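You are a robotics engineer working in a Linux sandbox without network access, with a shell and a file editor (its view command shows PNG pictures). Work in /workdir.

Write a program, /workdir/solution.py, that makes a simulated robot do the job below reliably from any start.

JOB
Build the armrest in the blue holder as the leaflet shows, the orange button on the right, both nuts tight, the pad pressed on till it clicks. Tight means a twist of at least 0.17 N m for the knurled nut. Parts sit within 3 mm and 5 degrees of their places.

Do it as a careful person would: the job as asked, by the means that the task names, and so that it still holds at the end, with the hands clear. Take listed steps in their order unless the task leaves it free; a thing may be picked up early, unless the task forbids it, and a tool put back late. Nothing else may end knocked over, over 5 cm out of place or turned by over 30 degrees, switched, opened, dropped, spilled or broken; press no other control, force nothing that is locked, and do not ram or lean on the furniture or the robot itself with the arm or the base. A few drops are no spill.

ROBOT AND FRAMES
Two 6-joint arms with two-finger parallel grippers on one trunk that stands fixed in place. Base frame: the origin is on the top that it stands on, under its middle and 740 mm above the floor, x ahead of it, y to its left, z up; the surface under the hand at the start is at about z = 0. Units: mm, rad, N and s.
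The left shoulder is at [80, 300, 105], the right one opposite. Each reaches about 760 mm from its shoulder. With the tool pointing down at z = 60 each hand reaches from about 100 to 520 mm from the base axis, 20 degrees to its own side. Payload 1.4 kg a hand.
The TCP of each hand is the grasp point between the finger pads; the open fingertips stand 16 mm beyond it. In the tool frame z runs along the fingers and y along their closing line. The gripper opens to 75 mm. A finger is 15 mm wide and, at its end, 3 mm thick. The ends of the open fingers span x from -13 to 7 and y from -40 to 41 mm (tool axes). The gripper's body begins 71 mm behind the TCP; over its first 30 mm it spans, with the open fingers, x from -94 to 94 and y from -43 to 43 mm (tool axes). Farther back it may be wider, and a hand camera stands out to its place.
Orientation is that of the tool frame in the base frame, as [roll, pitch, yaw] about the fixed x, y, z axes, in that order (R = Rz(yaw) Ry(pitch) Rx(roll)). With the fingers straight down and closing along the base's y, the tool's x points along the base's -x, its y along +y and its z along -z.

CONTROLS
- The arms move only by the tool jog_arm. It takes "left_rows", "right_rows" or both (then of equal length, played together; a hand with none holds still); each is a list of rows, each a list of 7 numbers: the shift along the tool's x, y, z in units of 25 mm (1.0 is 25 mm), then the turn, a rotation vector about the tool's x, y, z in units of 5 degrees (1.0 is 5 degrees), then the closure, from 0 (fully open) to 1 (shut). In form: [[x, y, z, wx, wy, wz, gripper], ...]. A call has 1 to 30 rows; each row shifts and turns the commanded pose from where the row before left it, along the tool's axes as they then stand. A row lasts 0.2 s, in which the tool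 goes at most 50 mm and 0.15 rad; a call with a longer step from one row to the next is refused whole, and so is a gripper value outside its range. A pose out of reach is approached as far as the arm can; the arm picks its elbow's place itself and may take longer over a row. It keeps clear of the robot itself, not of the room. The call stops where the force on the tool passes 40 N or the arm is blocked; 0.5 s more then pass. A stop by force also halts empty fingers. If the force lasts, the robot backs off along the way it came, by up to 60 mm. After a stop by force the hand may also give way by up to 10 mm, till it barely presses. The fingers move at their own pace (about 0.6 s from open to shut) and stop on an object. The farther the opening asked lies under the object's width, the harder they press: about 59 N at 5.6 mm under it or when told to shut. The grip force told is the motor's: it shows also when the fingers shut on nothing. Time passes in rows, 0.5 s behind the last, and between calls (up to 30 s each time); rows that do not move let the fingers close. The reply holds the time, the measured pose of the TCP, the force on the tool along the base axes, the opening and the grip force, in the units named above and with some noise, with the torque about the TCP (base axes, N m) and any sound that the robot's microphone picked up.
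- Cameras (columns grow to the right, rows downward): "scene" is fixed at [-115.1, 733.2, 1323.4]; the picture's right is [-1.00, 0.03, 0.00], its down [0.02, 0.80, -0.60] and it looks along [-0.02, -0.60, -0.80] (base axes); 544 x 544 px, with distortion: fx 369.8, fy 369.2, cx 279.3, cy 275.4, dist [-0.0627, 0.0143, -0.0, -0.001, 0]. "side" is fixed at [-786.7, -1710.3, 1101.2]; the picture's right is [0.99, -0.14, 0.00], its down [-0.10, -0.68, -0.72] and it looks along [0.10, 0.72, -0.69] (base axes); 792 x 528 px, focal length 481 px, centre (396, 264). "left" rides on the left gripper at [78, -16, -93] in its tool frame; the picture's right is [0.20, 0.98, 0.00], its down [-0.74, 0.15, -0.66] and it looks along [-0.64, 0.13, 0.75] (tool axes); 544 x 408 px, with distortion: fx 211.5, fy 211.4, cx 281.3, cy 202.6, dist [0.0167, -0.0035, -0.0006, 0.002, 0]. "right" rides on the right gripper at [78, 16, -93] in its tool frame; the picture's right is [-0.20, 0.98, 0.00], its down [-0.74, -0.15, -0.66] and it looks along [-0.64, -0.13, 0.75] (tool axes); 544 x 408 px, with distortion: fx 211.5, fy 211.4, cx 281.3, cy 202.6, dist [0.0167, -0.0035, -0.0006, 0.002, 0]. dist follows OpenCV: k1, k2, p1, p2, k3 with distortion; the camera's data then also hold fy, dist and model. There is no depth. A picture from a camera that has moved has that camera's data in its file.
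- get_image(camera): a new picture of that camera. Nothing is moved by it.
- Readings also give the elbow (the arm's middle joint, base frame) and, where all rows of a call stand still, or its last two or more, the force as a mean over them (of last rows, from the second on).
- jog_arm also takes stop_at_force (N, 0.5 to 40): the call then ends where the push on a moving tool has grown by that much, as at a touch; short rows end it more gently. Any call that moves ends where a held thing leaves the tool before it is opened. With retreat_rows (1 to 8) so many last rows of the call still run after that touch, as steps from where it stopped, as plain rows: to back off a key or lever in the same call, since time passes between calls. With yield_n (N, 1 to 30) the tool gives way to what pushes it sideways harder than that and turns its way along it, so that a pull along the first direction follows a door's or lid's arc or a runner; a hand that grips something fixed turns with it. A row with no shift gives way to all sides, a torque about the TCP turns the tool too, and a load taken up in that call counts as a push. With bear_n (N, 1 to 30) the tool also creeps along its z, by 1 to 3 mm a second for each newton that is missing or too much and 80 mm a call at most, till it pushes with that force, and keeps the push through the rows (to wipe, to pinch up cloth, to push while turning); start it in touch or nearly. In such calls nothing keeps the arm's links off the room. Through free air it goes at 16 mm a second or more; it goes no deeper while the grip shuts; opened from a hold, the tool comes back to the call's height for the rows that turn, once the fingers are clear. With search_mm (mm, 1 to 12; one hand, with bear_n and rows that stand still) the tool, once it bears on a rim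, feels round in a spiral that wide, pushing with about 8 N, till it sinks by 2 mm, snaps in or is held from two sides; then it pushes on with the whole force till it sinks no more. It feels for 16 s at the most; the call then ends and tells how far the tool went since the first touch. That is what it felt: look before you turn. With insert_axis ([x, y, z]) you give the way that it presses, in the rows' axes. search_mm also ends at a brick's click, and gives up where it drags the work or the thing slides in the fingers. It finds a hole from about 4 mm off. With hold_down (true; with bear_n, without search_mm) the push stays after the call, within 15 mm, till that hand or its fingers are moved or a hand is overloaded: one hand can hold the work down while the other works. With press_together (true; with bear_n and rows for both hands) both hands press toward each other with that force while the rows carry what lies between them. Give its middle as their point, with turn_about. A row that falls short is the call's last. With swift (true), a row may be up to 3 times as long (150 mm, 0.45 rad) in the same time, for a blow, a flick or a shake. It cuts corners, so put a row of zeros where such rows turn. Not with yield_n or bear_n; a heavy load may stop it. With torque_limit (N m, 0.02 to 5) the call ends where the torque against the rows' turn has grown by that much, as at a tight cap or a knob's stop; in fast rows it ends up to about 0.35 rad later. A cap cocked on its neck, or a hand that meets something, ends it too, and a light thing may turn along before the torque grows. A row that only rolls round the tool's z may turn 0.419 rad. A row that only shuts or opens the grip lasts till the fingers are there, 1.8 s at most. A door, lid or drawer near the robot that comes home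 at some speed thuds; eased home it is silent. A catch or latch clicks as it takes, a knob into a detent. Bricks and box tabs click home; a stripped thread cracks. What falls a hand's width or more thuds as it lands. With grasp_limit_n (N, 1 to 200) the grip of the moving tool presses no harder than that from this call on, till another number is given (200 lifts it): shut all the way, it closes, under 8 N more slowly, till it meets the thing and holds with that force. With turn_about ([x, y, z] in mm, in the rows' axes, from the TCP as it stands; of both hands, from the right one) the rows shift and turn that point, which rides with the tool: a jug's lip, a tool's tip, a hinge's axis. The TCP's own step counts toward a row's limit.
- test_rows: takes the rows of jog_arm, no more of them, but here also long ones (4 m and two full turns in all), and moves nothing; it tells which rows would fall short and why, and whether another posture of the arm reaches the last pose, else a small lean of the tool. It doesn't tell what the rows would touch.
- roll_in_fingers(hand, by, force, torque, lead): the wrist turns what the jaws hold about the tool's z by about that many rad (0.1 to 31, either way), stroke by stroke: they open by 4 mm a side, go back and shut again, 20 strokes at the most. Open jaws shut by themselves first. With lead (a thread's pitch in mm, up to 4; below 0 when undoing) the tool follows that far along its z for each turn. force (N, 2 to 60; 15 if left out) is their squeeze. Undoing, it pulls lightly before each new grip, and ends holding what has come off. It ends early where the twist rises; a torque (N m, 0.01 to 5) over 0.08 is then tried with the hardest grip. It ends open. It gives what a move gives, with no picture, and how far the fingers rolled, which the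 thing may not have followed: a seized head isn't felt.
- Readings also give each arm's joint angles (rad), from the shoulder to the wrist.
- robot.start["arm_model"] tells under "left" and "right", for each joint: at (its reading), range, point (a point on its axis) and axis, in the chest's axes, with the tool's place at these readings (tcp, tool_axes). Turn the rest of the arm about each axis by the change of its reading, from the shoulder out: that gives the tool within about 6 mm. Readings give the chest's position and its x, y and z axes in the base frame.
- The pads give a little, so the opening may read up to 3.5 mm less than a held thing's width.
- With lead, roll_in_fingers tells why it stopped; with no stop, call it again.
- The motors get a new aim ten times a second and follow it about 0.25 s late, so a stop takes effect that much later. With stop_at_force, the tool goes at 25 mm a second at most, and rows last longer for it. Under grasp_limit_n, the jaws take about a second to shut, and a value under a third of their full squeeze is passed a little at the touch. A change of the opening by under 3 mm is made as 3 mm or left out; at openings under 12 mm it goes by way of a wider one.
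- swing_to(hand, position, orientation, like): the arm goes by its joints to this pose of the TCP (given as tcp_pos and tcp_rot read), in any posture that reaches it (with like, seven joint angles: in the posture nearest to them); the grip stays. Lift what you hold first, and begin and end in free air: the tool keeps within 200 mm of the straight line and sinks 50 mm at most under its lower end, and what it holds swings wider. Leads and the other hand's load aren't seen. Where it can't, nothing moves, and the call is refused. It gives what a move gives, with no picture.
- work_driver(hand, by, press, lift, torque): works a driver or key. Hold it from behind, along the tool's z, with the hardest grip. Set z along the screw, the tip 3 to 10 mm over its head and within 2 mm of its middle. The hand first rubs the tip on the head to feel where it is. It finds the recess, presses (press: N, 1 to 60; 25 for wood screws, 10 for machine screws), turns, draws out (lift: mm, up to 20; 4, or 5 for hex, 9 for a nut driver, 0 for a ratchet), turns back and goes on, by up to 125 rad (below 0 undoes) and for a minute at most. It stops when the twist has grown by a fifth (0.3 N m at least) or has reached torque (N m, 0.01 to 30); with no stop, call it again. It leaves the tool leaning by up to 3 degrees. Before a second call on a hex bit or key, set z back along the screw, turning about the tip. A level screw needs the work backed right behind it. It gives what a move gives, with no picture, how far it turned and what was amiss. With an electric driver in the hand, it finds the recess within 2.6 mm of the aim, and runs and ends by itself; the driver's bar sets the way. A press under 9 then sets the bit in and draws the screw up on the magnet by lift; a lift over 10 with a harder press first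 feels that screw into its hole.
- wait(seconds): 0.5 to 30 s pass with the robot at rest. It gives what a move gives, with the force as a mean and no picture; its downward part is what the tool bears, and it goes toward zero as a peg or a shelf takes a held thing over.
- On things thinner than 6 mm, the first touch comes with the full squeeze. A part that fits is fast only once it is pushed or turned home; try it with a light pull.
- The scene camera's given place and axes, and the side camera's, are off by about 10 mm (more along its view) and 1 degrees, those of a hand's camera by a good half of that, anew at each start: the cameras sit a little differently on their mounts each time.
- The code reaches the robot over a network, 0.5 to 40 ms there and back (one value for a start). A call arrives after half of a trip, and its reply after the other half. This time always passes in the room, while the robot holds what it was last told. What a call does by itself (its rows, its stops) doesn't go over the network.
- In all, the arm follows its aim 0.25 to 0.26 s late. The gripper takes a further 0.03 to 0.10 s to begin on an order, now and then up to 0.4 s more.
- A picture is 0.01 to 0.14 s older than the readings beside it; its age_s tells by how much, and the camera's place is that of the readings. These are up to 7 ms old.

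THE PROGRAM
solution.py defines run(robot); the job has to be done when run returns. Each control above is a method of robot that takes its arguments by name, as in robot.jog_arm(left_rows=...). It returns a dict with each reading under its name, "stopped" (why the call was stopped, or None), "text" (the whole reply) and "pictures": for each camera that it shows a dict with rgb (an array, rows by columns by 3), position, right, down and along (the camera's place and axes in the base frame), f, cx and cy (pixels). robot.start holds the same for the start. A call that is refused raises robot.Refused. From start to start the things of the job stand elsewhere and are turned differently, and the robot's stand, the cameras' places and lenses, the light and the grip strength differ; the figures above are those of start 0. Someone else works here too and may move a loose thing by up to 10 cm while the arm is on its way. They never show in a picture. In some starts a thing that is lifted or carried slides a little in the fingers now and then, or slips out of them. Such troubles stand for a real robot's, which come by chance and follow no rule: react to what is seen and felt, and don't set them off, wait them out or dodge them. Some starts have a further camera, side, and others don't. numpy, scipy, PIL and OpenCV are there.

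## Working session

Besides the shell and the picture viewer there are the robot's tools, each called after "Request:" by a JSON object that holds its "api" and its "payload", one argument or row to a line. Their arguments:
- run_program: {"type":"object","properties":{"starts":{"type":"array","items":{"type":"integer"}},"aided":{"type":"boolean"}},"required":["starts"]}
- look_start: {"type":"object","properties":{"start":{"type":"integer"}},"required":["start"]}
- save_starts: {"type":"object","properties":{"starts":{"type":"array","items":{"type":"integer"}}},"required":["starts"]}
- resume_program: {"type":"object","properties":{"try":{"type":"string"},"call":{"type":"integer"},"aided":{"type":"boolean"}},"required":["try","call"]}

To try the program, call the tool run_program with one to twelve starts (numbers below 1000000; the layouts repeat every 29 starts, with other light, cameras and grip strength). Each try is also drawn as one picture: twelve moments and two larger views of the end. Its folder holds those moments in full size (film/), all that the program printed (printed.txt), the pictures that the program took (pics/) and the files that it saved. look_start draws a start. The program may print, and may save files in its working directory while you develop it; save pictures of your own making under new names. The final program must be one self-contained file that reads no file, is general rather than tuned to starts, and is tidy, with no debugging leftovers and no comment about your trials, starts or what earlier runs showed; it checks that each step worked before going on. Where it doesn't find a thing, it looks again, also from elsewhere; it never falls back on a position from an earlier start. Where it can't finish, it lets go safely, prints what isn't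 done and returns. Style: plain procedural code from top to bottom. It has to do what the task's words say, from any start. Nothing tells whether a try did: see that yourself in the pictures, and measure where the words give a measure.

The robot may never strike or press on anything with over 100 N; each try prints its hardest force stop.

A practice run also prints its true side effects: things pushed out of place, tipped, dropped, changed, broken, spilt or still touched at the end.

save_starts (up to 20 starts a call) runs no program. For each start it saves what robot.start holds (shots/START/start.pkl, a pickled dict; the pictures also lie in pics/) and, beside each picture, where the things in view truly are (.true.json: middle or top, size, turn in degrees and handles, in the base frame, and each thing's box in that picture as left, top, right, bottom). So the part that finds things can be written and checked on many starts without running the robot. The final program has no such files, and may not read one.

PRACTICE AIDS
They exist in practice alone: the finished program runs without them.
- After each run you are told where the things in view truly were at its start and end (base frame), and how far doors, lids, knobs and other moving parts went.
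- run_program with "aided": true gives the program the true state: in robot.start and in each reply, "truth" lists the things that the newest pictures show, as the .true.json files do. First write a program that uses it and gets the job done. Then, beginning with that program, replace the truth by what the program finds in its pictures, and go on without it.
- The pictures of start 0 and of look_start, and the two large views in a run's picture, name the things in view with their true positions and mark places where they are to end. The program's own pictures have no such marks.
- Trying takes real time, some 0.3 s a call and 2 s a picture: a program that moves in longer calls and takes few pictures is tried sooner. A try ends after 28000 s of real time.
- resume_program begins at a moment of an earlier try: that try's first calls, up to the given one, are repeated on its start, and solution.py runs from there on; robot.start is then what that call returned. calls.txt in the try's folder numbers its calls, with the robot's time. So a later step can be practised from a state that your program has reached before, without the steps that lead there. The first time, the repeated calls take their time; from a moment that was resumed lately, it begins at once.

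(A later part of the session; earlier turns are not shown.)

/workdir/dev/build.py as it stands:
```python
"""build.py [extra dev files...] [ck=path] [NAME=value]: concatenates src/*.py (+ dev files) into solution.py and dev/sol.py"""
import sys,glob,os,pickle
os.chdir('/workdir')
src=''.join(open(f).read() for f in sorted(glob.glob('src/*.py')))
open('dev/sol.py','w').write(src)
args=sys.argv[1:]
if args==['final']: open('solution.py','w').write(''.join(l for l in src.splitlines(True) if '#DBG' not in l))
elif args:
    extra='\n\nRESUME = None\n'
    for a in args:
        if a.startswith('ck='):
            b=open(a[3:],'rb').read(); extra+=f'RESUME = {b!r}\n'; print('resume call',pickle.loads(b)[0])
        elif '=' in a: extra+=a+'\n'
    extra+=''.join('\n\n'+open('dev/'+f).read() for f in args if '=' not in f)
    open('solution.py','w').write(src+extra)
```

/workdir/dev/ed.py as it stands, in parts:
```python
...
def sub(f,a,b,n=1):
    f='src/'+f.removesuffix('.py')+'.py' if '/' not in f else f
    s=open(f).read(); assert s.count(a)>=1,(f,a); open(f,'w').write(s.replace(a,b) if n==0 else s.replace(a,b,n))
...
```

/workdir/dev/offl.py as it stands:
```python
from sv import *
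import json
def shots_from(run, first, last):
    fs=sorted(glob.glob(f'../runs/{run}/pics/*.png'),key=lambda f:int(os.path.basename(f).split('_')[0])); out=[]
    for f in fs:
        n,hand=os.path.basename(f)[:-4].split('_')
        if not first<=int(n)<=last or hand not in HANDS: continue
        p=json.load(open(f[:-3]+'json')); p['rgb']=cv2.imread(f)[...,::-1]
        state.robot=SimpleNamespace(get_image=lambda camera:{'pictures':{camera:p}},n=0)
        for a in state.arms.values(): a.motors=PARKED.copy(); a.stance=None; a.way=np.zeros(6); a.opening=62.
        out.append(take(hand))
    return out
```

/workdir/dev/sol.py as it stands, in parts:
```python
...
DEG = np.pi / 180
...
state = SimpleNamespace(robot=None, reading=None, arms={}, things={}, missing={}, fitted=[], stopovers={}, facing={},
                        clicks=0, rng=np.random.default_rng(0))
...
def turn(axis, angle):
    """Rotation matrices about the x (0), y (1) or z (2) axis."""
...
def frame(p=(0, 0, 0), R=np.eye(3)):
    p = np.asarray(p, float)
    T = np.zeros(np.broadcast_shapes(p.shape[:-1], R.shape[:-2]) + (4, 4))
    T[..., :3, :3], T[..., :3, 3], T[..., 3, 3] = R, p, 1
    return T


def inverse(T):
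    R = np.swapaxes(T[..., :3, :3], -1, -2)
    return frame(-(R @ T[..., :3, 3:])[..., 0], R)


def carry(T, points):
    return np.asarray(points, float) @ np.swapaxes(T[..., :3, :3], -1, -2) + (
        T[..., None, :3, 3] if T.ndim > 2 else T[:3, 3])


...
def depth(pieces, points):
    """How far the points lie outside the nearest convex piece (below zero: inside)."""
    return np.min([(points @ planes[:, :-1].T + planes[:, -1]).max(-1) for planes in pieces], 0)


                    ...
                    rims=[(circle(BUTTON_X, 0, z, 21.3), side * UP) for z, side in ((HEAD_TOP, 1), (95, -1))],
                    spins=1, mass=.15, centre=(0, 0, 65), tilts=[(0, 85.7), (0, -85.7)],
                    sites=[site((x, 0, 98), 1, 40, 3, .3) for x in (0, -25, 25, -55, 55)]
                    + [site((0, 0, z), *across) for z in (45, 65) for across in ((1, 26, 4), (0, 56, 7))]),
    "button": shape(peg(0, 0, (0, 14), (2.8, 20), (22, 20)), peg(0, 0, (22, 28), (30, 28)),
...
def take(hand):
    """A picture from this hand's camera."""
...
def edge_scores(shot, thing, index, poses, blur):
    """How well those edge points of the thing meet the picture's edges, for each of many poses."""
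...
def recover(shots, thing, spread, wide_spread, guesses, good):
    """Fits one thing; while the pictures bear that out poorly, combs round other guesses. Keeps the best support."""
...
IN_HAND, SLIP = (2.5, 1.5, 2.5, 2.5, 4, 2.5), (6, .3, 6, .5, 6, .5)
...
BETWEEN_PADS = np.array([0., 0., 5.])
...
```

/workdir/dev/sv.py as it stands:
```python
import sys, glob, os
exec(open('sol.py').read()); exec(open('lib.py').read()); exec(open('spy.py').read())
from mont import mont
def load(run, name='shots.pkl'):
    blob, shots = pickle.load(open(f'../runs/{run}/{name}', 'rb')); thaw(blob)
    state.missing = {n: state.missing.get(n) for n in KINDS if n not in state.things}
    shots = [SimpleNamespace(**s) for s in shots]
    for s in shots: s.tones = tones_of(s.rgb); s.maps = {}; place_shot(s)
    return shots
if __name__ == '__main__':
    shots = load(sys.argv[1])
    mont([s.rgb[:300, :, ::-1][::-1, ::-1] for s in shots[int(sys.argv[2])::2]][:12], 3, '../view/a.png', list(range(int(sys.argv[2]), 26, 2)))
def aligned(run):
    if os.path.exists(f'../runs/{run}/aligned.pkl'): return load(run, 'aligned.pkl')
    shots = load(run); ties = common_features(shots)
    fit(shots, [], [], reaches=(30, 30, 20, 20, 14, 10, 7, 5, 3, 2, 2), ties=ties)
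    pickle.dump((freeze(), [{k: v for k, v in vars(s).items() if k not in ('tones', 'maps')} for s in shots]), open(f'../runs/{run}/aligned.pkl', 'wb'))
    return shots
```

```bash
cd /workdir; cat src/i_handle.py
```

```text
# ---------------------------------------------------------------- watching

IN_HAND, SLIP = (2.5, 1.5, 2.5, 2.5, 4, 2.5), (6, .3, 6, .5, 6, .5)
ON_SEAT, NEW_STANCE, SAME_STANCE = (.5, .5, .2, .2, .2, .4), (3, .45), (1.2, .25)
BETWEEN_PADS = np.array([0., 0., 5.])


def assembly():
    """The holder and the parts that have been fitted, the last one first."""
    return [state.things[name] for name in ["holder", *state.fitted][::-1]]


def share_seen(shot, thing, point, radius):
    """The share of the thing's edges round about a point that the camera sees."""
    weights = thing.shape.length / (1 + (norm(carry(pose_in(shot, thing), thing.shape.at) - point) / radius) ** 4)
    return weights[visible_edges(shot, thing)[0]].sum() / weights.sum()


def take_post(hand, base, joint, tool_poses, first_eye):
    """Puts this hand where its camera sees the joint from another side than the first eye does.

    It keeps clear of the other hand at those poses.
    """
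    worker = state.arms[OTHER[hand]]
    thing, first_sight = worker.load, unit(joint - first_eye)
    centres, radii = padded(*arm_balls(worker.hand, solve_joints(worker.hand, np.array(tool_poses)), FULL_OPENING))
    swept = np.column_stack([centres.reshape(-1, 3), np.tile(radii, len(centres))])
    outline = carry(np.array(tool_poses) @ thing.pose, thing.shape.outline).reshape(-1, 3)
    swept = np.vstack([swept, np.c_[outline, np.full(len(outline), 12)]])
    for distances in ((130, 220), (190, 300), (280, 420)):
        q, sights = viewpoints(hand, joint[None], distances, 300)
        clear = room_between(*padded(*arm_balls(hand, q, state.arms[hand].opening)), swept) > 5
        q, sights = q[clear], sights[clear]
        sideways = np.cross(unit(sights), first_sight)
        worth = (norm(sideways) + 2 * abs(sideways[:, 2])) * norm(sights[:, :2]) / norm(sights) ** 2
        ranked = []
        for i in np.argsort(-worth)[:30]:
            shot = virtual_shot(hand, q[i])
            seen = [share_seen(shot, part, joint, 10 + thing.shape.reach / 2) for part in (thing, base)]
            ranked.append((worth[i] * np.prod(seen), i))
        for merit, i in sorted(ranked, reverse=True)[:3]:
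            try:
                if merit > 0:
                    return travel(hand, q[i])
            except Trouble:
                continue
    return None


def fit_at_assembly(shots, thing, spread, fresh):
    """Fits a thing, and the cameras' places, to pictures that show it near the assembly."""
    built = [part for part in assembly() if part is not thing]
    for shot in shots if fresh else ():
        align(shot, built)
    fit(shots, [thing, *built], [spread] + [ON_SEAT] * len(built), (7, 6, 5, 4, 3, 2, 2) if fresh else (5, 3, 2, 2),
        NEW_STANCE if fresh else SAME_STANCE, blind=.3)


def as_reached(shot, pose):
    """A pose that the picture shows, in terms of the joint readings of the arm that took it."""
    stance = shot.stances[shot.hand]
    return linkage(shot.hand, stance.q)[2] @ inverse(stance.pose) @ pose


# ---------------------------------------------------------------- picking up and setting down

GRIP_TOLERANCE = np.array([1.5, 1.5, 1.2, .03, .03, .03])


def back_off(hand, opening, by=BACK_OFF):
    """Opens the fingers and draws them back."""
    arm = state.arms[hand]
    set_fingers(hand, opening)
    while by > 5 and joint_margin(hand, solve_joints(hand, backed(arm.pose, by))) < .03:
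        by -= 8
    glide(hand, gap(arm.pose, backed(arm.pose, by)), step=14)


def unload(hand):
    """Counts the hand as empty; returns what it held."""
    arm = state.arms[hand]
    thing, arm.load, arm.burden = arm.load, None, np.zeros(4)
    thing.pose, thing.hand = arm.pose @ thing.pose, None
    return thing


def check_grip(hand):
    """Gives the held thing up for lost if the fingers have shut."""
    arm = state.arms[hand]
    if arm.opening < arm.grip * .4:
        thing = unload(hand)
        forget(thing, [thing.origin, thing.pose[:3, 3]])
        raise Trouble(f"the {thing.name} has slipped out of the fingers")


def pick_up(thing, move):
    """Grips the thing as planned and lifts it."""
    hand, arm = move.hand, state.arms[move.hand]
    park(OTHER[hand])
    hold, expected = move.hold, thing.pose
    arm.closure = 1 - move.opening / FULL_OPENING
    travel(hand, solve_joints(hand, backed(thing.pose @ hold)))
    for stand_off in (12, 0):
        shot = take(hand)
        recover([shot], thing, thing.spread, (3, 3, 1.5, .3, .3, 1), [thing.pose], .55)
        shown, length = support([shot], thing)
        print("  pick", thing.name, np.array((shown, length)), gap(expected, thing.pose) / (1, 1, 1, DEG, DEG, DEG), state.robot.n)  #DBG
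        if shown < (.2 if thing.shape.coiled else .48) and length > 30:
            thing.pose = expected
            raise Trouble(f"the {thing.name} is not where it was")
        thing.pose, arm.stance.drift = as_reached(shot, thing.pose), np.zeros(6)
        steer(hand, backed(thing.pose @ hold, stand_off), GRIP_TOLERANCE * (1 + stand_off / 6))
    arm.grip = set_fingers(hand, 0)
    print("  width", arm.grip, gap(arm.pose, thing.pose @ hold))  #DBG
    if not max(move.width - 4.5, 2) < arm.grip < move.width + 2:
        back_off(hand, max(move.opening, min(arm.grip + 8, FULL_OPENING)))
        raise Trouble(f"the {thing.name} is not between the fingers")
    thing.origin, held = thing.pose[:3, 3], inverse(arm.pose) @ thing.pose
    thing.pose = shifted(inverse(hold), (held @ hold)[:3, 3] * (1, 0, 1))
    thing.hand, thing.aslant, arm.load = hand, False, thing
    arm.burden = thing.shape.mass * np.r_[carry(thing.pose, thing.shape.centre), 1]
    forget_lag(arm, LOAD_FIGURE)
    glide(hand, np.r_[0, 0, 36, 0, 0, 0.])
    look_at_load(hand)


def look_at_load(hand, shots=None):
    """Measures, by default with the hand's own camera, how the held thing sits; returns how far it has slid."""
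    check_grip(hand)
    arm = state.arms[hand]
    thing, before = arm.load, arm.load.pose
    swings = np.array((0, 0, 14, -14, 28, -28, 42, -42, 56, -56, 70, -70, 84, -84)) * DEG
    guesses = frame(BETWEEN_PADS, turn(1, swings)) @ frame(-BETWEEN_PADS) @ before
    recover(shots or [take(hand)], thing, IN_HAND, SLIP, [] if thing.shape.coiled else guesses, .72)
    arm.burden = thing.shape.mass * np.r_[carry(thing.pose, thing.shape.centre), 1]
    print("  in hand", round(thing.support, 2), gap(before, thing.pose) / (1, 1, 1, DEG, DEG, DEG), state.robot.n)  #DBG
    return norm(carry(thing.pose, thing.shape.corners) - carry(before, thing.shape.corners)).max()


def let_go(hand):
    """Opens the fingers round the held thing and draws them back."""
    arm = state.arms[hand]
    check_grip(hand)
    arm.burden = np.zeros(4)
    drive(hand, arm.motors[None])
    others, openings = standing(), [opening_for(arm.grip + 1, spare) for spare in SPARES]
    unload(hand)
    rooms = [ease(room_to(others, centres, radii, -np.inf), radii)
             for centres, radii in (arm_balls(hand, arm.q, opening) for opening in openings)]
    back_off(hand, openings[(np.minimum(rooms, .45) + SPARES / 100).argmax()])


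def costs_at(hand, goals, rise):
    """How awkward it is to lower the held thing by rise onto each of the goals and to let go of it there."""
    arm = state.arms[hand]
    tools, path = goals @ inverse(arm.load.pose), ((0, 0), (BACK_OFF, 0), (0, rise))
    return awkwardness(hand, tools, path, arm.opening + 7, standing(), arm.load.shape.mass)


def aim_for(hand, goal, rise):
    """Of the like poses of the held thing at the goal, the one that suits the arm best."""
    thing = state.arms[hand].load
    goals = spun(thing.shape, goal)
    tools = along_path(goals @ inverse(thing.pose), ((0, 0), (0, rise)))
    margins = joint_margin(hand, solve_joints(hand, tools)).min(0)
    if margins.max() < .02:
        raise Trouble(f"the {thing.name} is held in a way that does not suit its place")
    costs = np.min([costs_at(hand, shifted(goals, UP * short), rise - short) + 4 * short for short in (0, 2.5, 5)], 0)
    return goals[costs.argmin() if np.isfinite(costs.min()) else margins.argmax()]


def hover(hand, goal, rise, more=(0,)):
    """Carries the held thing to rise above the goal, or more if it can; returns the like of the goal that it chose."""
    thing = state.arms[hand].load
    for _ in range(4):
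        goal = aim_for(hand, goal, rise)
        q = solve_joints(hand, shifted(goal, UP * np.add(rise, more)[:, None]) @ inverse(thing.pose))
        travel(hand, q[joint_margin(hand, q) > .02][0])
        if look_at_load(hand) < 8:
            return goal
    raise Trouble(f"the {thing.name} keeps sliding in the fingers")


def set_on_table(hand, spot):
    """Lowers the held thing until the table bears it and lets go."""
    arm = state.arms[hand]
    park(OTHER[hand])
    thing, spot = arm.load, hover(hand, spot, 25)
    steer(hand, shifted(spot, UP * 5) @ inverse(thing.pose), GRIP_TOLERANCE * 1.5)
    glide(hand, gap(arm.pose, shifted(spot, UP * -3) @ inverse(thing.pose)), step=4, free=False)
    print("  on table", gap(arm.pose @ thing.pose, spot))  #DBG
    let_go(hand)
    thing.pose, thing.spread = shifted(spot, (thing.pose - spot)[:3, 3] * (1, 1, 0)), ON_TABLE


def lift_clear(hand):
    """Lifts the held thing off whatever it is on."""
    arm, rises = state.arms[hand], np.arange(0., 140, 5)
    look_at_load(hand)
    tools = shifted(arm.pose, UP * rises[:, None])
    room = room_to(standing(), carry(tools @ arm.load.pose, arm.load.shape.outline), 0.).min(-1)
    room[joint_margin(hand, solve_joints(hand, tools)) < .03] = -np.inf
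    if room[0] < 8 and np.isfinite(room.max()):
        glide(hand, np.r_[UP * rises[room.clip(None, 8).argmax()], 0, 0, 0], free=False)


def put_down(hand):
    """Sets the held thing on a free part of the table; if the grip allows no better, aslant, to settle by itself."""
    thing = state.arms[hand].load
    lift_clear(hand)
    for slant in (0, 20, 40, 70):
        spots = free_spots(thing, 200, range(len(thing.shape.rests)))
        axes = turn(2, state.rng.uniform(0, 2 * np.pi, len(spots)))
        spots = frame(spots[:, :3, 3], axes @ turn(0, slant * DEG) @ axes.transpose(0, 2, 1) @ spots[:, :3, :3])
        spots = shifted(spots, -UP * carry(spots, thing.shape.corners)[..., 2:].min(1))
        costs = costs_at(hand, spun(thing.shape, spots), 25).min(-1) - 4 * spots[:, 2, 2]
        if costs.min() < RISKY / 2:
            set_on_table(hand, spots[costs.argmin()])
            return slant and forget(thing, [thing.pose[:3, 3]])
    raise Trouble(f"there is no place to put the {thing.name} down")


# ---------------------------------------------------------------- guiding a part onto its seat

def worst_support(shots, things):
    """The support for the things in that picture which shows enough of them and bears them out least."""
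    shown, lengths = np.array([[support([shot], thing) for thing in things] for shot in shots]).T
    return ((shown * lengths).sum(0) / (lengths.sum(0) + 1e-6))[lengths.sum(0) > 40].min(initial=1.)


def nearer_or_farther(thing, pose, by):
    """The pose of a held thing, shifted along the line of sight of the hand's own camera, which can hardly tell."""
    return shifted(pose, by * unit(carry(pose, thing.shape.middle) - state.arms[thing.hand].mount[:3, 3]))


def find_coil(shots, thing):
    """Moves a held spring along its own camera's line of sight to where the other pictures show it best."""
    start, ranked = thing.pose, []
    for by in np.arange(-5., 6):
        thing.pose = nearer_or_farther(thing, start, by)
        shown, length = support(shots[1:], thing)
        ranked.append((shown * length / (length + 10) - .02 * abs(by), by))
    thing.pose = nearer_or_farther(thing, start, max(ranked)[1])
    fit_at_assembly(shots, thing, np.multiply(IN_HAND, .5), fresh=False)


def locate(hand, shots, fresh):
    """Fits the held thing and the assembly to pictures, the hand's own one first; returns how well they agree."""
    thing, stances = state.arms[hand].load, [shot.stances[shot.hand] for shot in shots]
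    parts = [thing, *assembly()]

    def estimate():
        return [part.pose for part in parts], [stance.drift for stance in stances]

    def go_back_to(poses, drifts):
        for part, pose in zip(parts, poses):
            part.pose = pose
        for stance, drift in zip(stances, drifts):
            stance.drift = drift
        for shot in shots:
            place_shot(shot)

    if thing.shape.coiled and not fresh:  # its outline is so vague that fit after fit would wander off
        thing.pose = thing.first_seen
    best = first = -1, *estimate()
    for attempt in range(3):
        if attempt == 1:
            go_back_to(first[1], [0 * drift for drift in first[2]])
        if attempt == 2 and not thing.shape.coiled:
            look_at_load(hand, shots)
        for shot in shots[1:] if attempt == 2 else ():
            align(shot, [thing], 11)
        fit_at_assembly(shots, thing, np.multiply(IN_HAND, .5), fresh or attempt)
        merit = min(worst_support(shots, [thing]) + .3 * thing.shape.coiled, worst_support(shots, assembly()) + .05)
        if merit - .04 * attempt > best[0]:
            best = merit - .04 * attempt, *estimate()
        go_back_to(*best[1:])
        if best[0] > .64:
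            break
    if fresh and thing.shape.coiled:
        find_coil(shots, thing)
        thing.first_seen = thing.pose
    return best[0]


def bring_over(hand, base, step):
    """Takes the held thing to just above the base and posts the other hand to watch; returns the seat on the base."""
    arm, watcher = state.arms[hand], OTHER[hand]
    low = hover(hand, shifted(base.pose @ step.seat, UP * step.stop), step.entry + 7 - step.stop, (25, 15, 5, 0))
    seat, tool = shifted(low, -UP * step.stop), low @ inverse(arm.load.pose)
    height, joint = (arm.pose @ arm.load.pose - seat)[2, 3], seat[:3, 3] + UP * step.entry
    steer(hand, shifted(tool, UP * (min(step.entry + 12, height) - step.stop)), GRIP_TOLERANCE * 3)
    seat, shots = inverse(base.pose) @ seat, [take(hand)]
    for _ in range(1 if support(shots, base)[1] > 80 else 2):
        take_post(watcher, base, joint, [arm.pose, tool, backed(tool)], shots[-1].pose[:3, 3])
        shots.append(take(watcher))
    return seat, shots


def measure(hand, base, seat, first_shots=None):
    """Looks with both cameras; returns the nudge that would seat the held thing, and where that thing is."""
    check_grip(hand)
    thing, shots = state.arms[hand].load, first_shots or [take(hand), take(OTHER[hand])]
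    merit = locate(hand, shots, fresh=bool(first_shots))
    now = pose_in(shots[0], thing)
    error = gap(now, base.pose @ seat)
    print("  guide", thing.name, (error / (1, 1, 1, DEG, DEG, DEG)).round(1), [[float(round(support([s], t)[0], 2)) for s in shots] for t in (thing, base)], round(merit, 2), state.robot.n)  #DBG
    if merit < (.3 if thing.shape.coiled else .42):
        raise Trouble(f"the pictures do not show clearly where the {thing.name} is")
    if norm(error[:2]) > 30 or norm(error[3:5]) > 14 * DEG:
        raise Trouble(f"the {thing.name} has slid in the fingers")
    return error, now[:3, 3]


def enter(hand, base, seat, step, shots):
    """Lines the held thing up above the point where it meets the base, and lowers it a little beyond that point."""
    shape = state.arms[hand].load.shape
    tolerance = np.array([step.play, step.play, 2.5, .02, .02, .1 if shape.spins == ROUND else step.play / shape.reach])
    for attempt in range(12):
        error, point = measure(hand, base, shifted(seat, (step.ahead, 0, 0)), None if attempt else shots)
        high = -error[2] > step.entry + 7
        ready = attempt and not high and (abs(error / tolerance)[[0, 1, 3, 4, 5]] < 1 + attempt / 8).all()
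        error[2] += max(step.entry - 7, step.stop) if ready else step.entry + 3.5
        tolerance[2] = 1.2 if high else 2.5
        if trim(hand, error, point, tolerance, free=not ready and error[2] < 2.5):
            break
        if ready:
            return
    raise Trouble(f"the {step.name} cannot be lined up")


def lower(hand, base, seat, step):
    """Lowers the held thing along its guide as long as it follows; returns whether it got down, and its height."""
    lowest, eased, stalls, leeway = np.inf, False, 0, 3. if state.arms[hand].load.shape.coiled else 6.5
    for _ in range(10):
        error, point = measure(hand, base, seat)
        height, aside = -error[2], norm(error[:2])
        stalled, inside = height > lowest - .5, height < step.entry - 2.5
        if aside < leeway and height < step.stop + (min(4, step.entry / 3) if stalled else 1.2):
            return True, height
        stalls = stalls + 1 if stalled else 0
        if aside > (2 + step.play + (step.entry - height) / 30 if inside else 1.5 * step.play) or stalls > 4 * inside:
            break
        askew = inside and norm(error[3:5]) > .025 and not eased
        down = 0 if askew else min(height - step.stop + 3, 8 + (step.entry - height) * .6 if inside else 4)
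        lowest, eased = min(lowest, height), askew
        if glide(hand, np.r_[error[:2], -down, error[3:]], point, step=5, free=False):
            raise Trouble(f"the {step.name} was stopped on its way down")
    return False, height


def slide_on(hand, base, seat, step, shots):
    """Lines the held thing up and lowers it as far as the step says, backing up where it meets the rim."""
    thing = state.arms[hand].load
    for attempt, by in enumerate((0, 2.5, -5)):
        if attempt and thing.shape.coiled:
            thing.first_seen = nearer_or_farther(thing, thing.first_seen, by)
        enter(hand, base, seat, step, None if attempt else shots)
        down, height = lower(hand, base, seat, step)
        if down:
            return
        glide(hand, np.r_[UP * (step.entry + 9 - height), 0, 0, 0], free=False)
    raise Trouble(f"the {step.name} does not go onto the {step.base}")


def guide_on(hand, step):
    """Guides the held thing onto its base and lets go; after a failure the other hand watches from elsewhere."""
    base = state.things[step.base]
    for tries_left in (2, 1, 0):
        seat, shots = bring_over(hand, base, step)
        try:
            slide_on(hand, base, seat, step, shots)
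            return let_go(hand)
        except Trouble as trouble:
            if not (tries_left and state.arms[hand].load):
                raise
            print(f"Trying again: {trouble}.")
            lift_clear(hand)
            park(OTHER[hand])
```

```bash
cd /workdir; sed -n 285,332p src/e_see.py; grep -n "^def room_to" -A22 src/*.py; grep -n "^def support" -A22 src/e_see.py; grep -n "^def depth_in\|^def distance\|^def outside" -A12 src/*.py; cat dev/ed.py
```

```text
        for thing in things:
            thing.pose = nudged(thing.pose, step[blocks[id(thing)]])
        for stance in stances:
            stance.drift = stance.drift + step[blocks[id(stance)]]
        for hand in HANDS * calibrate:
            state.arms[hand].errors = state.arms[hand].errors + step[error_blocks[hand]]
    for shot in shots:
        place_shot(shot)


def edge_maps(shot, blur):
    """For eight directions, how much more of an edge runs across them at each pixel than round about."""
    if blur not in shot.maps:
        dx, dy = (slope / (shot.tones[..., :1] + 60) for slope in slopes_of(shot))
        xx, xy, yy = (dx * dx).sum(-1), (dx * dy).sum(-1), (dy * dy).sum(-1)
        direction = np.arctan2(2 * xy, xx - yy)
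        belief = (xx + yy) / (xx + yy + .028 ** 2)
        maps = [belief * np.cos(direction - np.float32(k * np.pi / 4)).clip(0) ** 2 for k in range(8)]
        maps = [cv2.GaussianBlur(m, (0, 0), blur) - cv2.GaussianBlur(m, (0, 0), 3 * blur) for m in maps]
        shot.maps[blur] = (np.array(maps) * 100 * blur).round().clip(-127, 127).astype(np.int8)
    return shot.maps[blur]


def edge_scores(shot, thing, index, poses, blur):
    """How well those edge points of the thing meet the picture's edges, for each of many poses."""
    shape, parent = thing.shape, shot.stances[thing.hand].pose if thing.hand else np.eye(4)
    pixels, seen = project(shot, carry(parent @ poses, shape.at[index]))
    along = project(shot, carry(parent @ poses, shape.at[index] + shape.along[index]))[0] - pixels
    sector = np.round(np.arctan2(along[..., 0], -along[..., 1]) * 8 / np.pi).astype(int) % 8
    column, row = np.moveaxis(np.round(pixels).astype(int) * seen[..., None], -1, 0)
    sizes = np.minimum(norm(along) * shape.length[index], 6)
    return (edge_maps(shot, blur)[sector, row, column] * seen * sizes).sum(-1)


def evolve(poses, pivot, spread, scores):
    """Scatters poses about a point of the shape, ever more finely round the best; returns the best and its score."""
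    for score, (count, share, kept) in zip(scores, ((1500, 1, 25), (400, .25, 8), (400, .08, 1))):
        parents = poses[np.arange(count) % len(poses)]
        scatter = state.rng.normal(size=(count, 6)) * spread * np.repeat((1, DEG), 3) * share
        at = parents[:, :3, :3] @ pivot + parents[:, :3, 3]
        changes = frame(at + scatter[:, :3], Rotation.from_rotvec(scatter[:, 3:]).as_matrix())
        poses = np.vstack([poses, changes @ shifted(parents, -at)])
        merits = score(poses)
        poses = poses[np.argsort(-merits)[:kept]]
    return poses[0], merits.max()


def comb(shots, thing, spread):
src/d_arm.py:57:def room_to(things, centres, radii, table=0.):
src/d_arm.py-58-    """The distance of each sphere from the nearest of the things and from a table at that height."""
src/d_arm.py-59-    room = centres[..., 2] - radii - table
src/d_arm.py-60-    radii = np.broadcast_to(radii, room.shape)
src/d_arm.py-61-    for thing in things:
src/d_arm.py-62-        local = carry(inverse(thing.pose), centres)
src/d_arm.py-63-        near = norm(local - thing.shape.middle) < thing.shape.reach + radii + 40
src/d_arm.py-64-        if near.any():
src/d_arm.py-65-            room[near] = np.minimum(room[near], depth(thing.shape.pieces, local[near]) - radii[near])
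src/d_arm.py-66-    return room
src/d_arm.py-67-
src/d_arm.py-68-
src/d_arm.py-69-def room_between(centres, radii, balls):
src/d_arm.py-70-    """The least distance between each set of spheres and some fixed spheres."""
src/d_arm.py-71-    squares = (centres ** 2).sum(-1)[..., None] - 2 * centres @ balls[:, :3].T + (balls[:, :3] ** 2).sum(-1)
src/d_arm.py-72-    return (np.sqrt(np.maximum(squares, 0)) - balls[:, 3] - radii[:, None]).min((-1, -2))
src/d_arm.py-73-
src/d_arm.py-74-
src/d_arm.py-75-def standing(*but):
src/d_arm.py-76-    """The things that have been found and that no hand holds."""
src/d_arm.py-77-    return [thing for thing in state.things.values() if thing.hand is None and not any(thing is b for b in but)]
src/d_arm.py-78-
src/d_arm.py-79-
--
src/d_arm.py:93:def room_to_unseen(hand, centres, radii):
src/d_arm.py-94-    """The distance of an arm's spheres from wherever the things that have not been found might stand."""
src/d_arm.py-95-    height = max([SHAPES[KINDS[name]].corners[:, 2].max() for name in state.missing if name != "leaflet"], default=0)
src/d_arm.py-96-    room = (centres[..., 2] - radii - height)[..., radii < UPPER_ARM_RADIUS].min(-1)
src/d_arm.py-97-    if "leaflet" in state.missing:
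src/d_arm.py-98-        room = np.minimum(room, (state.sure_room - centres @ BEARINGS - radii[:, None]).min((-1, -2)))
src/d_arm.py-99-    return room
src/d_arm.py-100-
src/d_arm.py-101-
src/d_arm.py-102-def travel_room(hand, q):
src/d_arm.py-103-    """The free room round the arm, and round what it holds, at each set of joint angles."""
src/d_arm.py-104-    arm, other = state.arms[hand], state.arms[OTHER[hand]]
src/d_arm.py-105-    centres, radii = arm_balls(hand, q, arm.opening)
src/d_arm.py-106-    others = standing()
src/d_arm.py-107-    if other.load:
src/d_arm.py-108-        others.append(SimpleNamespace(shape=other.load.shape, pose=other.pose @ other.load.pose))
src/d_arm.py-109-    room = np.min([room_to(others, centres, radii, LOW_THINGS).min(-1), robot_room(hand, q, centres, radii),
src/d_arm.py-110-                   room_to_unseen(hand, centres, radii)], 0)
src/d_arm.py-111-    if arm.load:
src/d_arm.py-112-        outline = carry(linkage(hand, q)[2] @ arm.load.pose, arm.load.shape.outline)
src/d_arm.py-113-        balls = np.vstack(FIXTURES + [np.column_stack(arm_balls(other.hand, other.q, other.opening))[1::2]])
src/d_arm.py-114-        room = np.min([room, room_to(others, outline, 0.).min(-1),
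src/d_arm.py-115-                       room_between(outline, np.full(outline.shape[-2], 5.), balls)], 0)
175:def support(shots, thing, holes_only=False):
176-    """The share of the thing's visible outline that the pictures bear out, and that outline's length in pixels."""
177-    good = total = 0.
178-    for shot in shots:
179-        index, outline = visible_edges(shot, thing)
180-        outline &= thing.shape.on_rim[index] | (not holes_only)
181-        if outline.any():
182-            match = match_edges(shot, thing, index[outline], 2)
183-            good += match.size @ (match.belief * np.exp(-match.offset ** 2 / 2.5))
184-            total += match.size.sum()
185-    return good / max(total, 1e-6), total * 6
186-
187-
188-def about(point, R=np.eye(3)):
189-    """Turns a nudge about the point, given in the axes R, into a twist about the base's origin."""
190-    M = np.kron(np.eye(2), R)
191-    M[:3, 3:] = np.cross(point, R.T).T
192-    return M
193-
194-
195-def common_features(shots):
196-    """For each two pictures that show the same small features, the cameras' rays to them."""
197-    sift, features, ties = cv2.SIFT_create(700, contrastThreshold=.02), [], []
src/e_see.py:92:def distance_to_sight(centres, eye, points):
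src/e_see.py-93-    """The distances of the centres (columns) from the lines of sight to the points (rows)."""
src/e_see.py-94-    rays, centres = points - eye, centres - eye
src/e_see.py-95-    share = (rays @ centres.T / (rays ** 2).sum(1)[:, None]).clip(0, 1)
src/e_see.py-96-    return norm(centres - share[..., None] * rays[:, None])
src/e_see.py-97-
src/e_see.py-98-
src/e_see.py-99-def unhidden(shot, points, things, own=None):
src/e_see.py-100-    """Which points the camera sees past the robot and those things."""
src/e_see.py-101-    eye, far = shot.pose[:3, 3], shot.stances[OTHER[shot.hand]]
src/e_see.py-102-    seen = project(shot, points)[1]
src/e_see.py-103-    for other in fingers(shot.stances[shot.hand]) + fingers(far) + FOOT_PLATES + things:
src/e_see.py-104-        if seen.any() and not (other.shape is own and other.hand):
import os; os.chdir('/workdir')
def sub(f,a,b,n=1):
    f='src/'+f.removesuffix('.py')+'.py' if '/' not in f else f
    s=open(f).read(); assert s.count(a)>=1,(f,a); open(f,'w').write(s.replace(a,b) if n==0 else s.replace(a,b,n))
def swap(f,start,end,new):
    f='src/'+f.removesuffix('.py')+'.py' if '/' not in f else f
    s=open(f).read(); a=s.index(start); b=s.index(end,a+1) if end else len(s); open(f,'w').write(s[:a]+new+s[b:])
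```

```bash
cd /workdir; cat > dev/e.py <<'EOF'
from ed import *
sub('i_handle', '''def look_at_load(hand, shots=None):''', '''def try_long_slides(shots, thing, before):
    """Moves the held thing to where it would be after a long slide between the pads, if the pictures show it there."""
    shape, kept = thing.shape, (thing.support, thing.pose)
    slides, swings = state.rng.uniform(-1, 1, (30000, 3)) * (90, 0, 90), state.rng.uniform(-60, 60, 30000) * DEG
    poses = frame(BETWEEN_PADS, turn(1, swings)) @ frame(slides - BETWEEN_PADS) @ before
    poses = poses[depth(shape.pieces, carry(inverse(poses), BETWEEN_PADS)) < 4][:4000]
    index = np.arange(0, len(shape.at), len(shape.at) // 120 + 1)
    scores = sum(edge_scores(shot, thing, index, poses, 3.5) for shot in shots)
    recover(shots, thing, IN_HAND, SLIP, poses[np.argsort(-scores)[:10]], .75)
    if thing.support < max(.55, kept[0] + .15):
        thing.support, thing.pose = kept


def look_at_load(hand, shots=None):''')
sub('i_handle', '''    recover(shots or [take(hand)], thing, IN_HAND, SLIP, [] if thing.shape.coiled else guesses, .72)
''', '''    shots = shots or [take(hand)]
    recover(shots, thing, IN_HAND, SLIP, [] if thing.shape.coiled else guesses, .72)
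    if thing.support < .5 and thing.shape.reach > 60:
        try_long_slides(shots, thing, before)
''')
sub('c_parts', '''tilts=[(0, 85.7), (0, -85.7)],
''', '''tilts=[(0, 85.7), (0, -85.7)],
                    leans=[(1, 57.7), (1, -57.7)],
''')
EOF
python dev/e.py 2>&1 || (cd dev; python e.py); python dev/build.py; cd dev; export OPENBLAS_NUM_THREADS=1; time python t_sl.py 2>&1 | tail -70; grep -h "in hand" ../runs/05*/printed.txt ../runs/04*/printed.txt 2>/dev/null | awk '{print int($3*10)/10}' | sort | uniq -c
```

```text
[[ -0.   -0.9   0.5 -41.1]
 [ -1.   -0.   -0.    0. ]
 [  0.   -0.5  -0.9  68.5]
 [  0.    0.    0.    1. ]] [-0.3 -1.3 79.9]
  in hand 0.91 [ 1.3 -0.4 -0.9  0.3 -0.1  0. ] 145
       145 2.1 bracket [262.4 382.5  34.3] up [0. 0. 1.] [  0.9 518.6] low 34.0
Traceback (most recent call last):
  File "/workdir/dev/t_sl.py", line 14, in <module>
    load_pic(n); d=look_at_load('left'); s=take('left'); w=pose_in(s,t)
                   ~~~~~~~~~~~~^^^^^^^^
  File "<string>", line 1935, in look_at_load
  File "<string>", line 1917, in try_long_slides
  File "<string>", line 57, in carry
numpy._core._exceptions._ArrayMemoryError: Unable to allocate 20.1 GiB for an array with shape (30000, 30000, 3) and data type float64
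real	0m1.068s
user	0m1.006s
sys	0m0.063s
```

```bash
cd /workdir; grep -n "^def carry" -A6 src/a_geo.py; grep -n "^def inverse" -A8 src/a_geo.py;  grep -n "^def frame" -A10 src/a_geo.py; grep -n "^def depth" -A8 src/b_shapes.py
```

```text
56:def carry(T, points):
57-    return np.asarray(points, float) @ np.swapaxes(T[..., :3, :3], -1, -2) + (
58-        T[..., None, :3, 3] if T.ndim > 2 else T[:3, 3])
59-
60-
61-def shifted(T, by):
62-    return frame(T[..., :3, 3] + by, T[..., :3, :3])
51:def inverse(T):
52-    R = np.swapaxes(T[..., :3, :3], -1, -2)
53-    return frame(-(R @ T[..., :3, 3:])[..., 0], R)
54-
55-
56-def carry(T, points):
57-    return np.asarray(points, float) @ np.swapaxes(T[..., :3, :3], -1, -2) + (
58-        T[..., None, :3, 3] if T.ndim > 2 else T[:3, 3])
59-
44:def frame(p=(0, 0, 0), R=np.eye(3)):
45-    p = np.asarray(p, float)
46-    T = np.zeros(np.broadcast_shapes(p.shape[:-1], R.shape[:-2]) + (4, 4))
47-    T[..., :3, :3], T[..., :3, 3], T[..., 3, 3] = R, p, 1
48-    return T
49-
50-
51-def inverse(T):
52-    R = np.swapaxes(T[..., :3, :3], -1, -2)
53-    return frame(-(R @ T[..., :3, 3:])[..., 0], R)
54-
56:def depth(pieces, points):
57-    """How far the points lie outside the nearest convex piece (below zero: inside)."""
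58-    return np.min([(points @ planes[:, :-1].T + planes[:, -1]).max(-1) for planes in pieces], 0)
59-
60-
61-def shape(*pieces, rims=(), spacing=5., edges_above=-np.inf, tilts=(), leans=(), centre=None, coiled=False,
62-          shiny=False, deck=0., **traits):
63-    """A solid of convex pieces, with points along its edges and along the rims of its holes."""
64-    solids, edges = zip(*map(facets, pieces))
```

```bash
cd /workdir; sed -i 's/poses = poses\[depth(shape.pieces, carry(inverse(poses), BETWEEN_PADS)) < 4\]\[:4000\]/poses = poses[depth(shape.pieces, carry(inverse(poses), [BETWEEN_PADS])[:, 0]) < 4][:4000]/' src/i_handle.py; python dev/build.py; cd dev; export OPENBLAS_NUM_THREADS=1; time python t_sl.py 2>&1 | grep -v "in hand" | tail -70; grep -h "in hand" ../runs/*/printed.txt 2>/dev/null | awk '{print int($3*10)/10}' | sort | uniq -c
```

```text
[[ -0.   -0.9   0.5 -41.1]
 [ -1.   -0.   -0.    0. ]
 [  0.   -0.5  -0.9  68.5]
 [  0.    0.    0.    1. ]] [-0.3 -1.3 79.9]
       145 2.1 bracket [262.4 382.5  34.3] up [0. 0. 1.] [  0.9 518.6] low 34.0
       149 92.3 bracket [183.7   2.7  -2.1] up [-0.2 -0.1  1. ] [  0.8 302.3] low -9.0
       151 15.8 bracket [180.8   5.    6.8] up [-0.3 -0.2  0.9] [  0.8 293.7] low -2.0
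       153 12.5 bracket [182.8   5.6   6.3] up [-0.3 -0.2  0.9] [  0.9 286.2] low -3.0
       155 13.5 bracket [182.6   5.8   6.2] up [-0.3 -0.2  0.9] [  0.9 273. ] low -4.0
       156 0.8 bracket [182.7   5.7   5.6] up [-0.3 -0.2  0.9] [  0.8 272.8] low -4.0
       159 84.6 bracket [403.5  99.8  -1.1] up [-0.1  0.1  1. ] [  0.8 230.8] low -4.0
       161 8.1 bracket [402.7 105.3  -3.5] up [-0.1  0.1  1. ] [  0.7 268.2] low -7.0
       163 5.9 bracket [403.5 105.7  -6.9] up [-0.1  0.   1. ] [  0.7 210.9] low -7.0
       165 1.5 bracket [402.6 105.8  -7.2] up [-0.1  0.   1. ] [  0.7 212.9] low -8.0
       145 2.1 bracket [262.4 382.5  34.3] up [0. 0. 1.] [  0.9 518.6] low 34.0
       149 88.7 bracket [182.8   2.9  -0.1] up [-0.2 -0.1  1. ] [  0.8 286.1] low -5.0
       151 16.4 bracket [181.    4.9   6.2] up [-0.3 -0.2  0.9] [  0.8 288.6] low -2.0
       153 12.1 bracket [183.6   5.3   4. ] up [-0.3 -0.2  0.9] [  0.8 290.9] low -5.0
       155 13.8 bracket [182.9   5.6   5.2] up [-0.3 -0.2  0.9] [  0.9 272.5] low -5.0
       156 0.2 bracket [182.8   5.6   5.1] up [-0.3 -0.2  0.9] [  0.9 272.6] low -5.0
       159 86.4 bracket [405.5  99.6  -6.8] up [-0.1  0.1  1. ] [  0.7 238.2] low -8.0
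       161 11.5 bracket [404.1 105.1  -7.2] up [-0.1  0.2  1. ] [  0.8 255.8] low -11.0
       163 5.8 bracket [404.7 105.8 -10.1] up [-0.1  0.   1. ] [  0.7 198.2] low -10.0
       165 1.2 bracket [403.3 105.8  -9.1] up [-0.1  0.   1. ] [  0.7 189.9] low -10.0
       145 2.1 bracket [262.4 382.5  34.3] up [0. 0. 1.] [  0.9 518.6] low 34.0
       149 93.1 bracket [184.2   2.2  -4. ] up [-0.2 -0.1  1. ] [  0.8 298.6] low -11.0
       151 16.9 bracket [180.9   5.    6.6] up [-0.3 -0.2  0.9] [  0.8 288.9] low -2.0
       153 12.5 bracket [182.6   5.6   6.4] up [-0.3 -0.2  0.9] [  0.9 286.3] low -3.0
       155 13.3 bracket [182.9   5.7   5.4] up [-0.3 -0.2  0.9] [  0.9 272.6] low -5.0
       156 0.3 bracket [182.8   5.7   5.2] up [-0.3 -0.2  0.9] [  0.8 272.6] low -5.0
       159 85.9 bracket [404.3  99.5  -2.9] up [-0.1  0.1  1. ] [  0.8 227.1] low -6.0
       161 12.2 bracket [403.8 104.9  -5.9] up [-0.1  0.2  1. ] [  0.8 261.7] low -12.0
       163 6.2 bracket [404.  105.5  -8.2] up [-0.1  0.1  1. ] [  0.8 204.1] low -11.0
       165 1.2 bracket [402.8 105.3  -7.3] up [-0.1  0.1  1. ] [  0.7 201.3] low -10.0
     49 0
      7 0.7
      8 0.8
      4 0.9
real	0m5.623s
user	0m5.320s
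sys	0m0.307s
```

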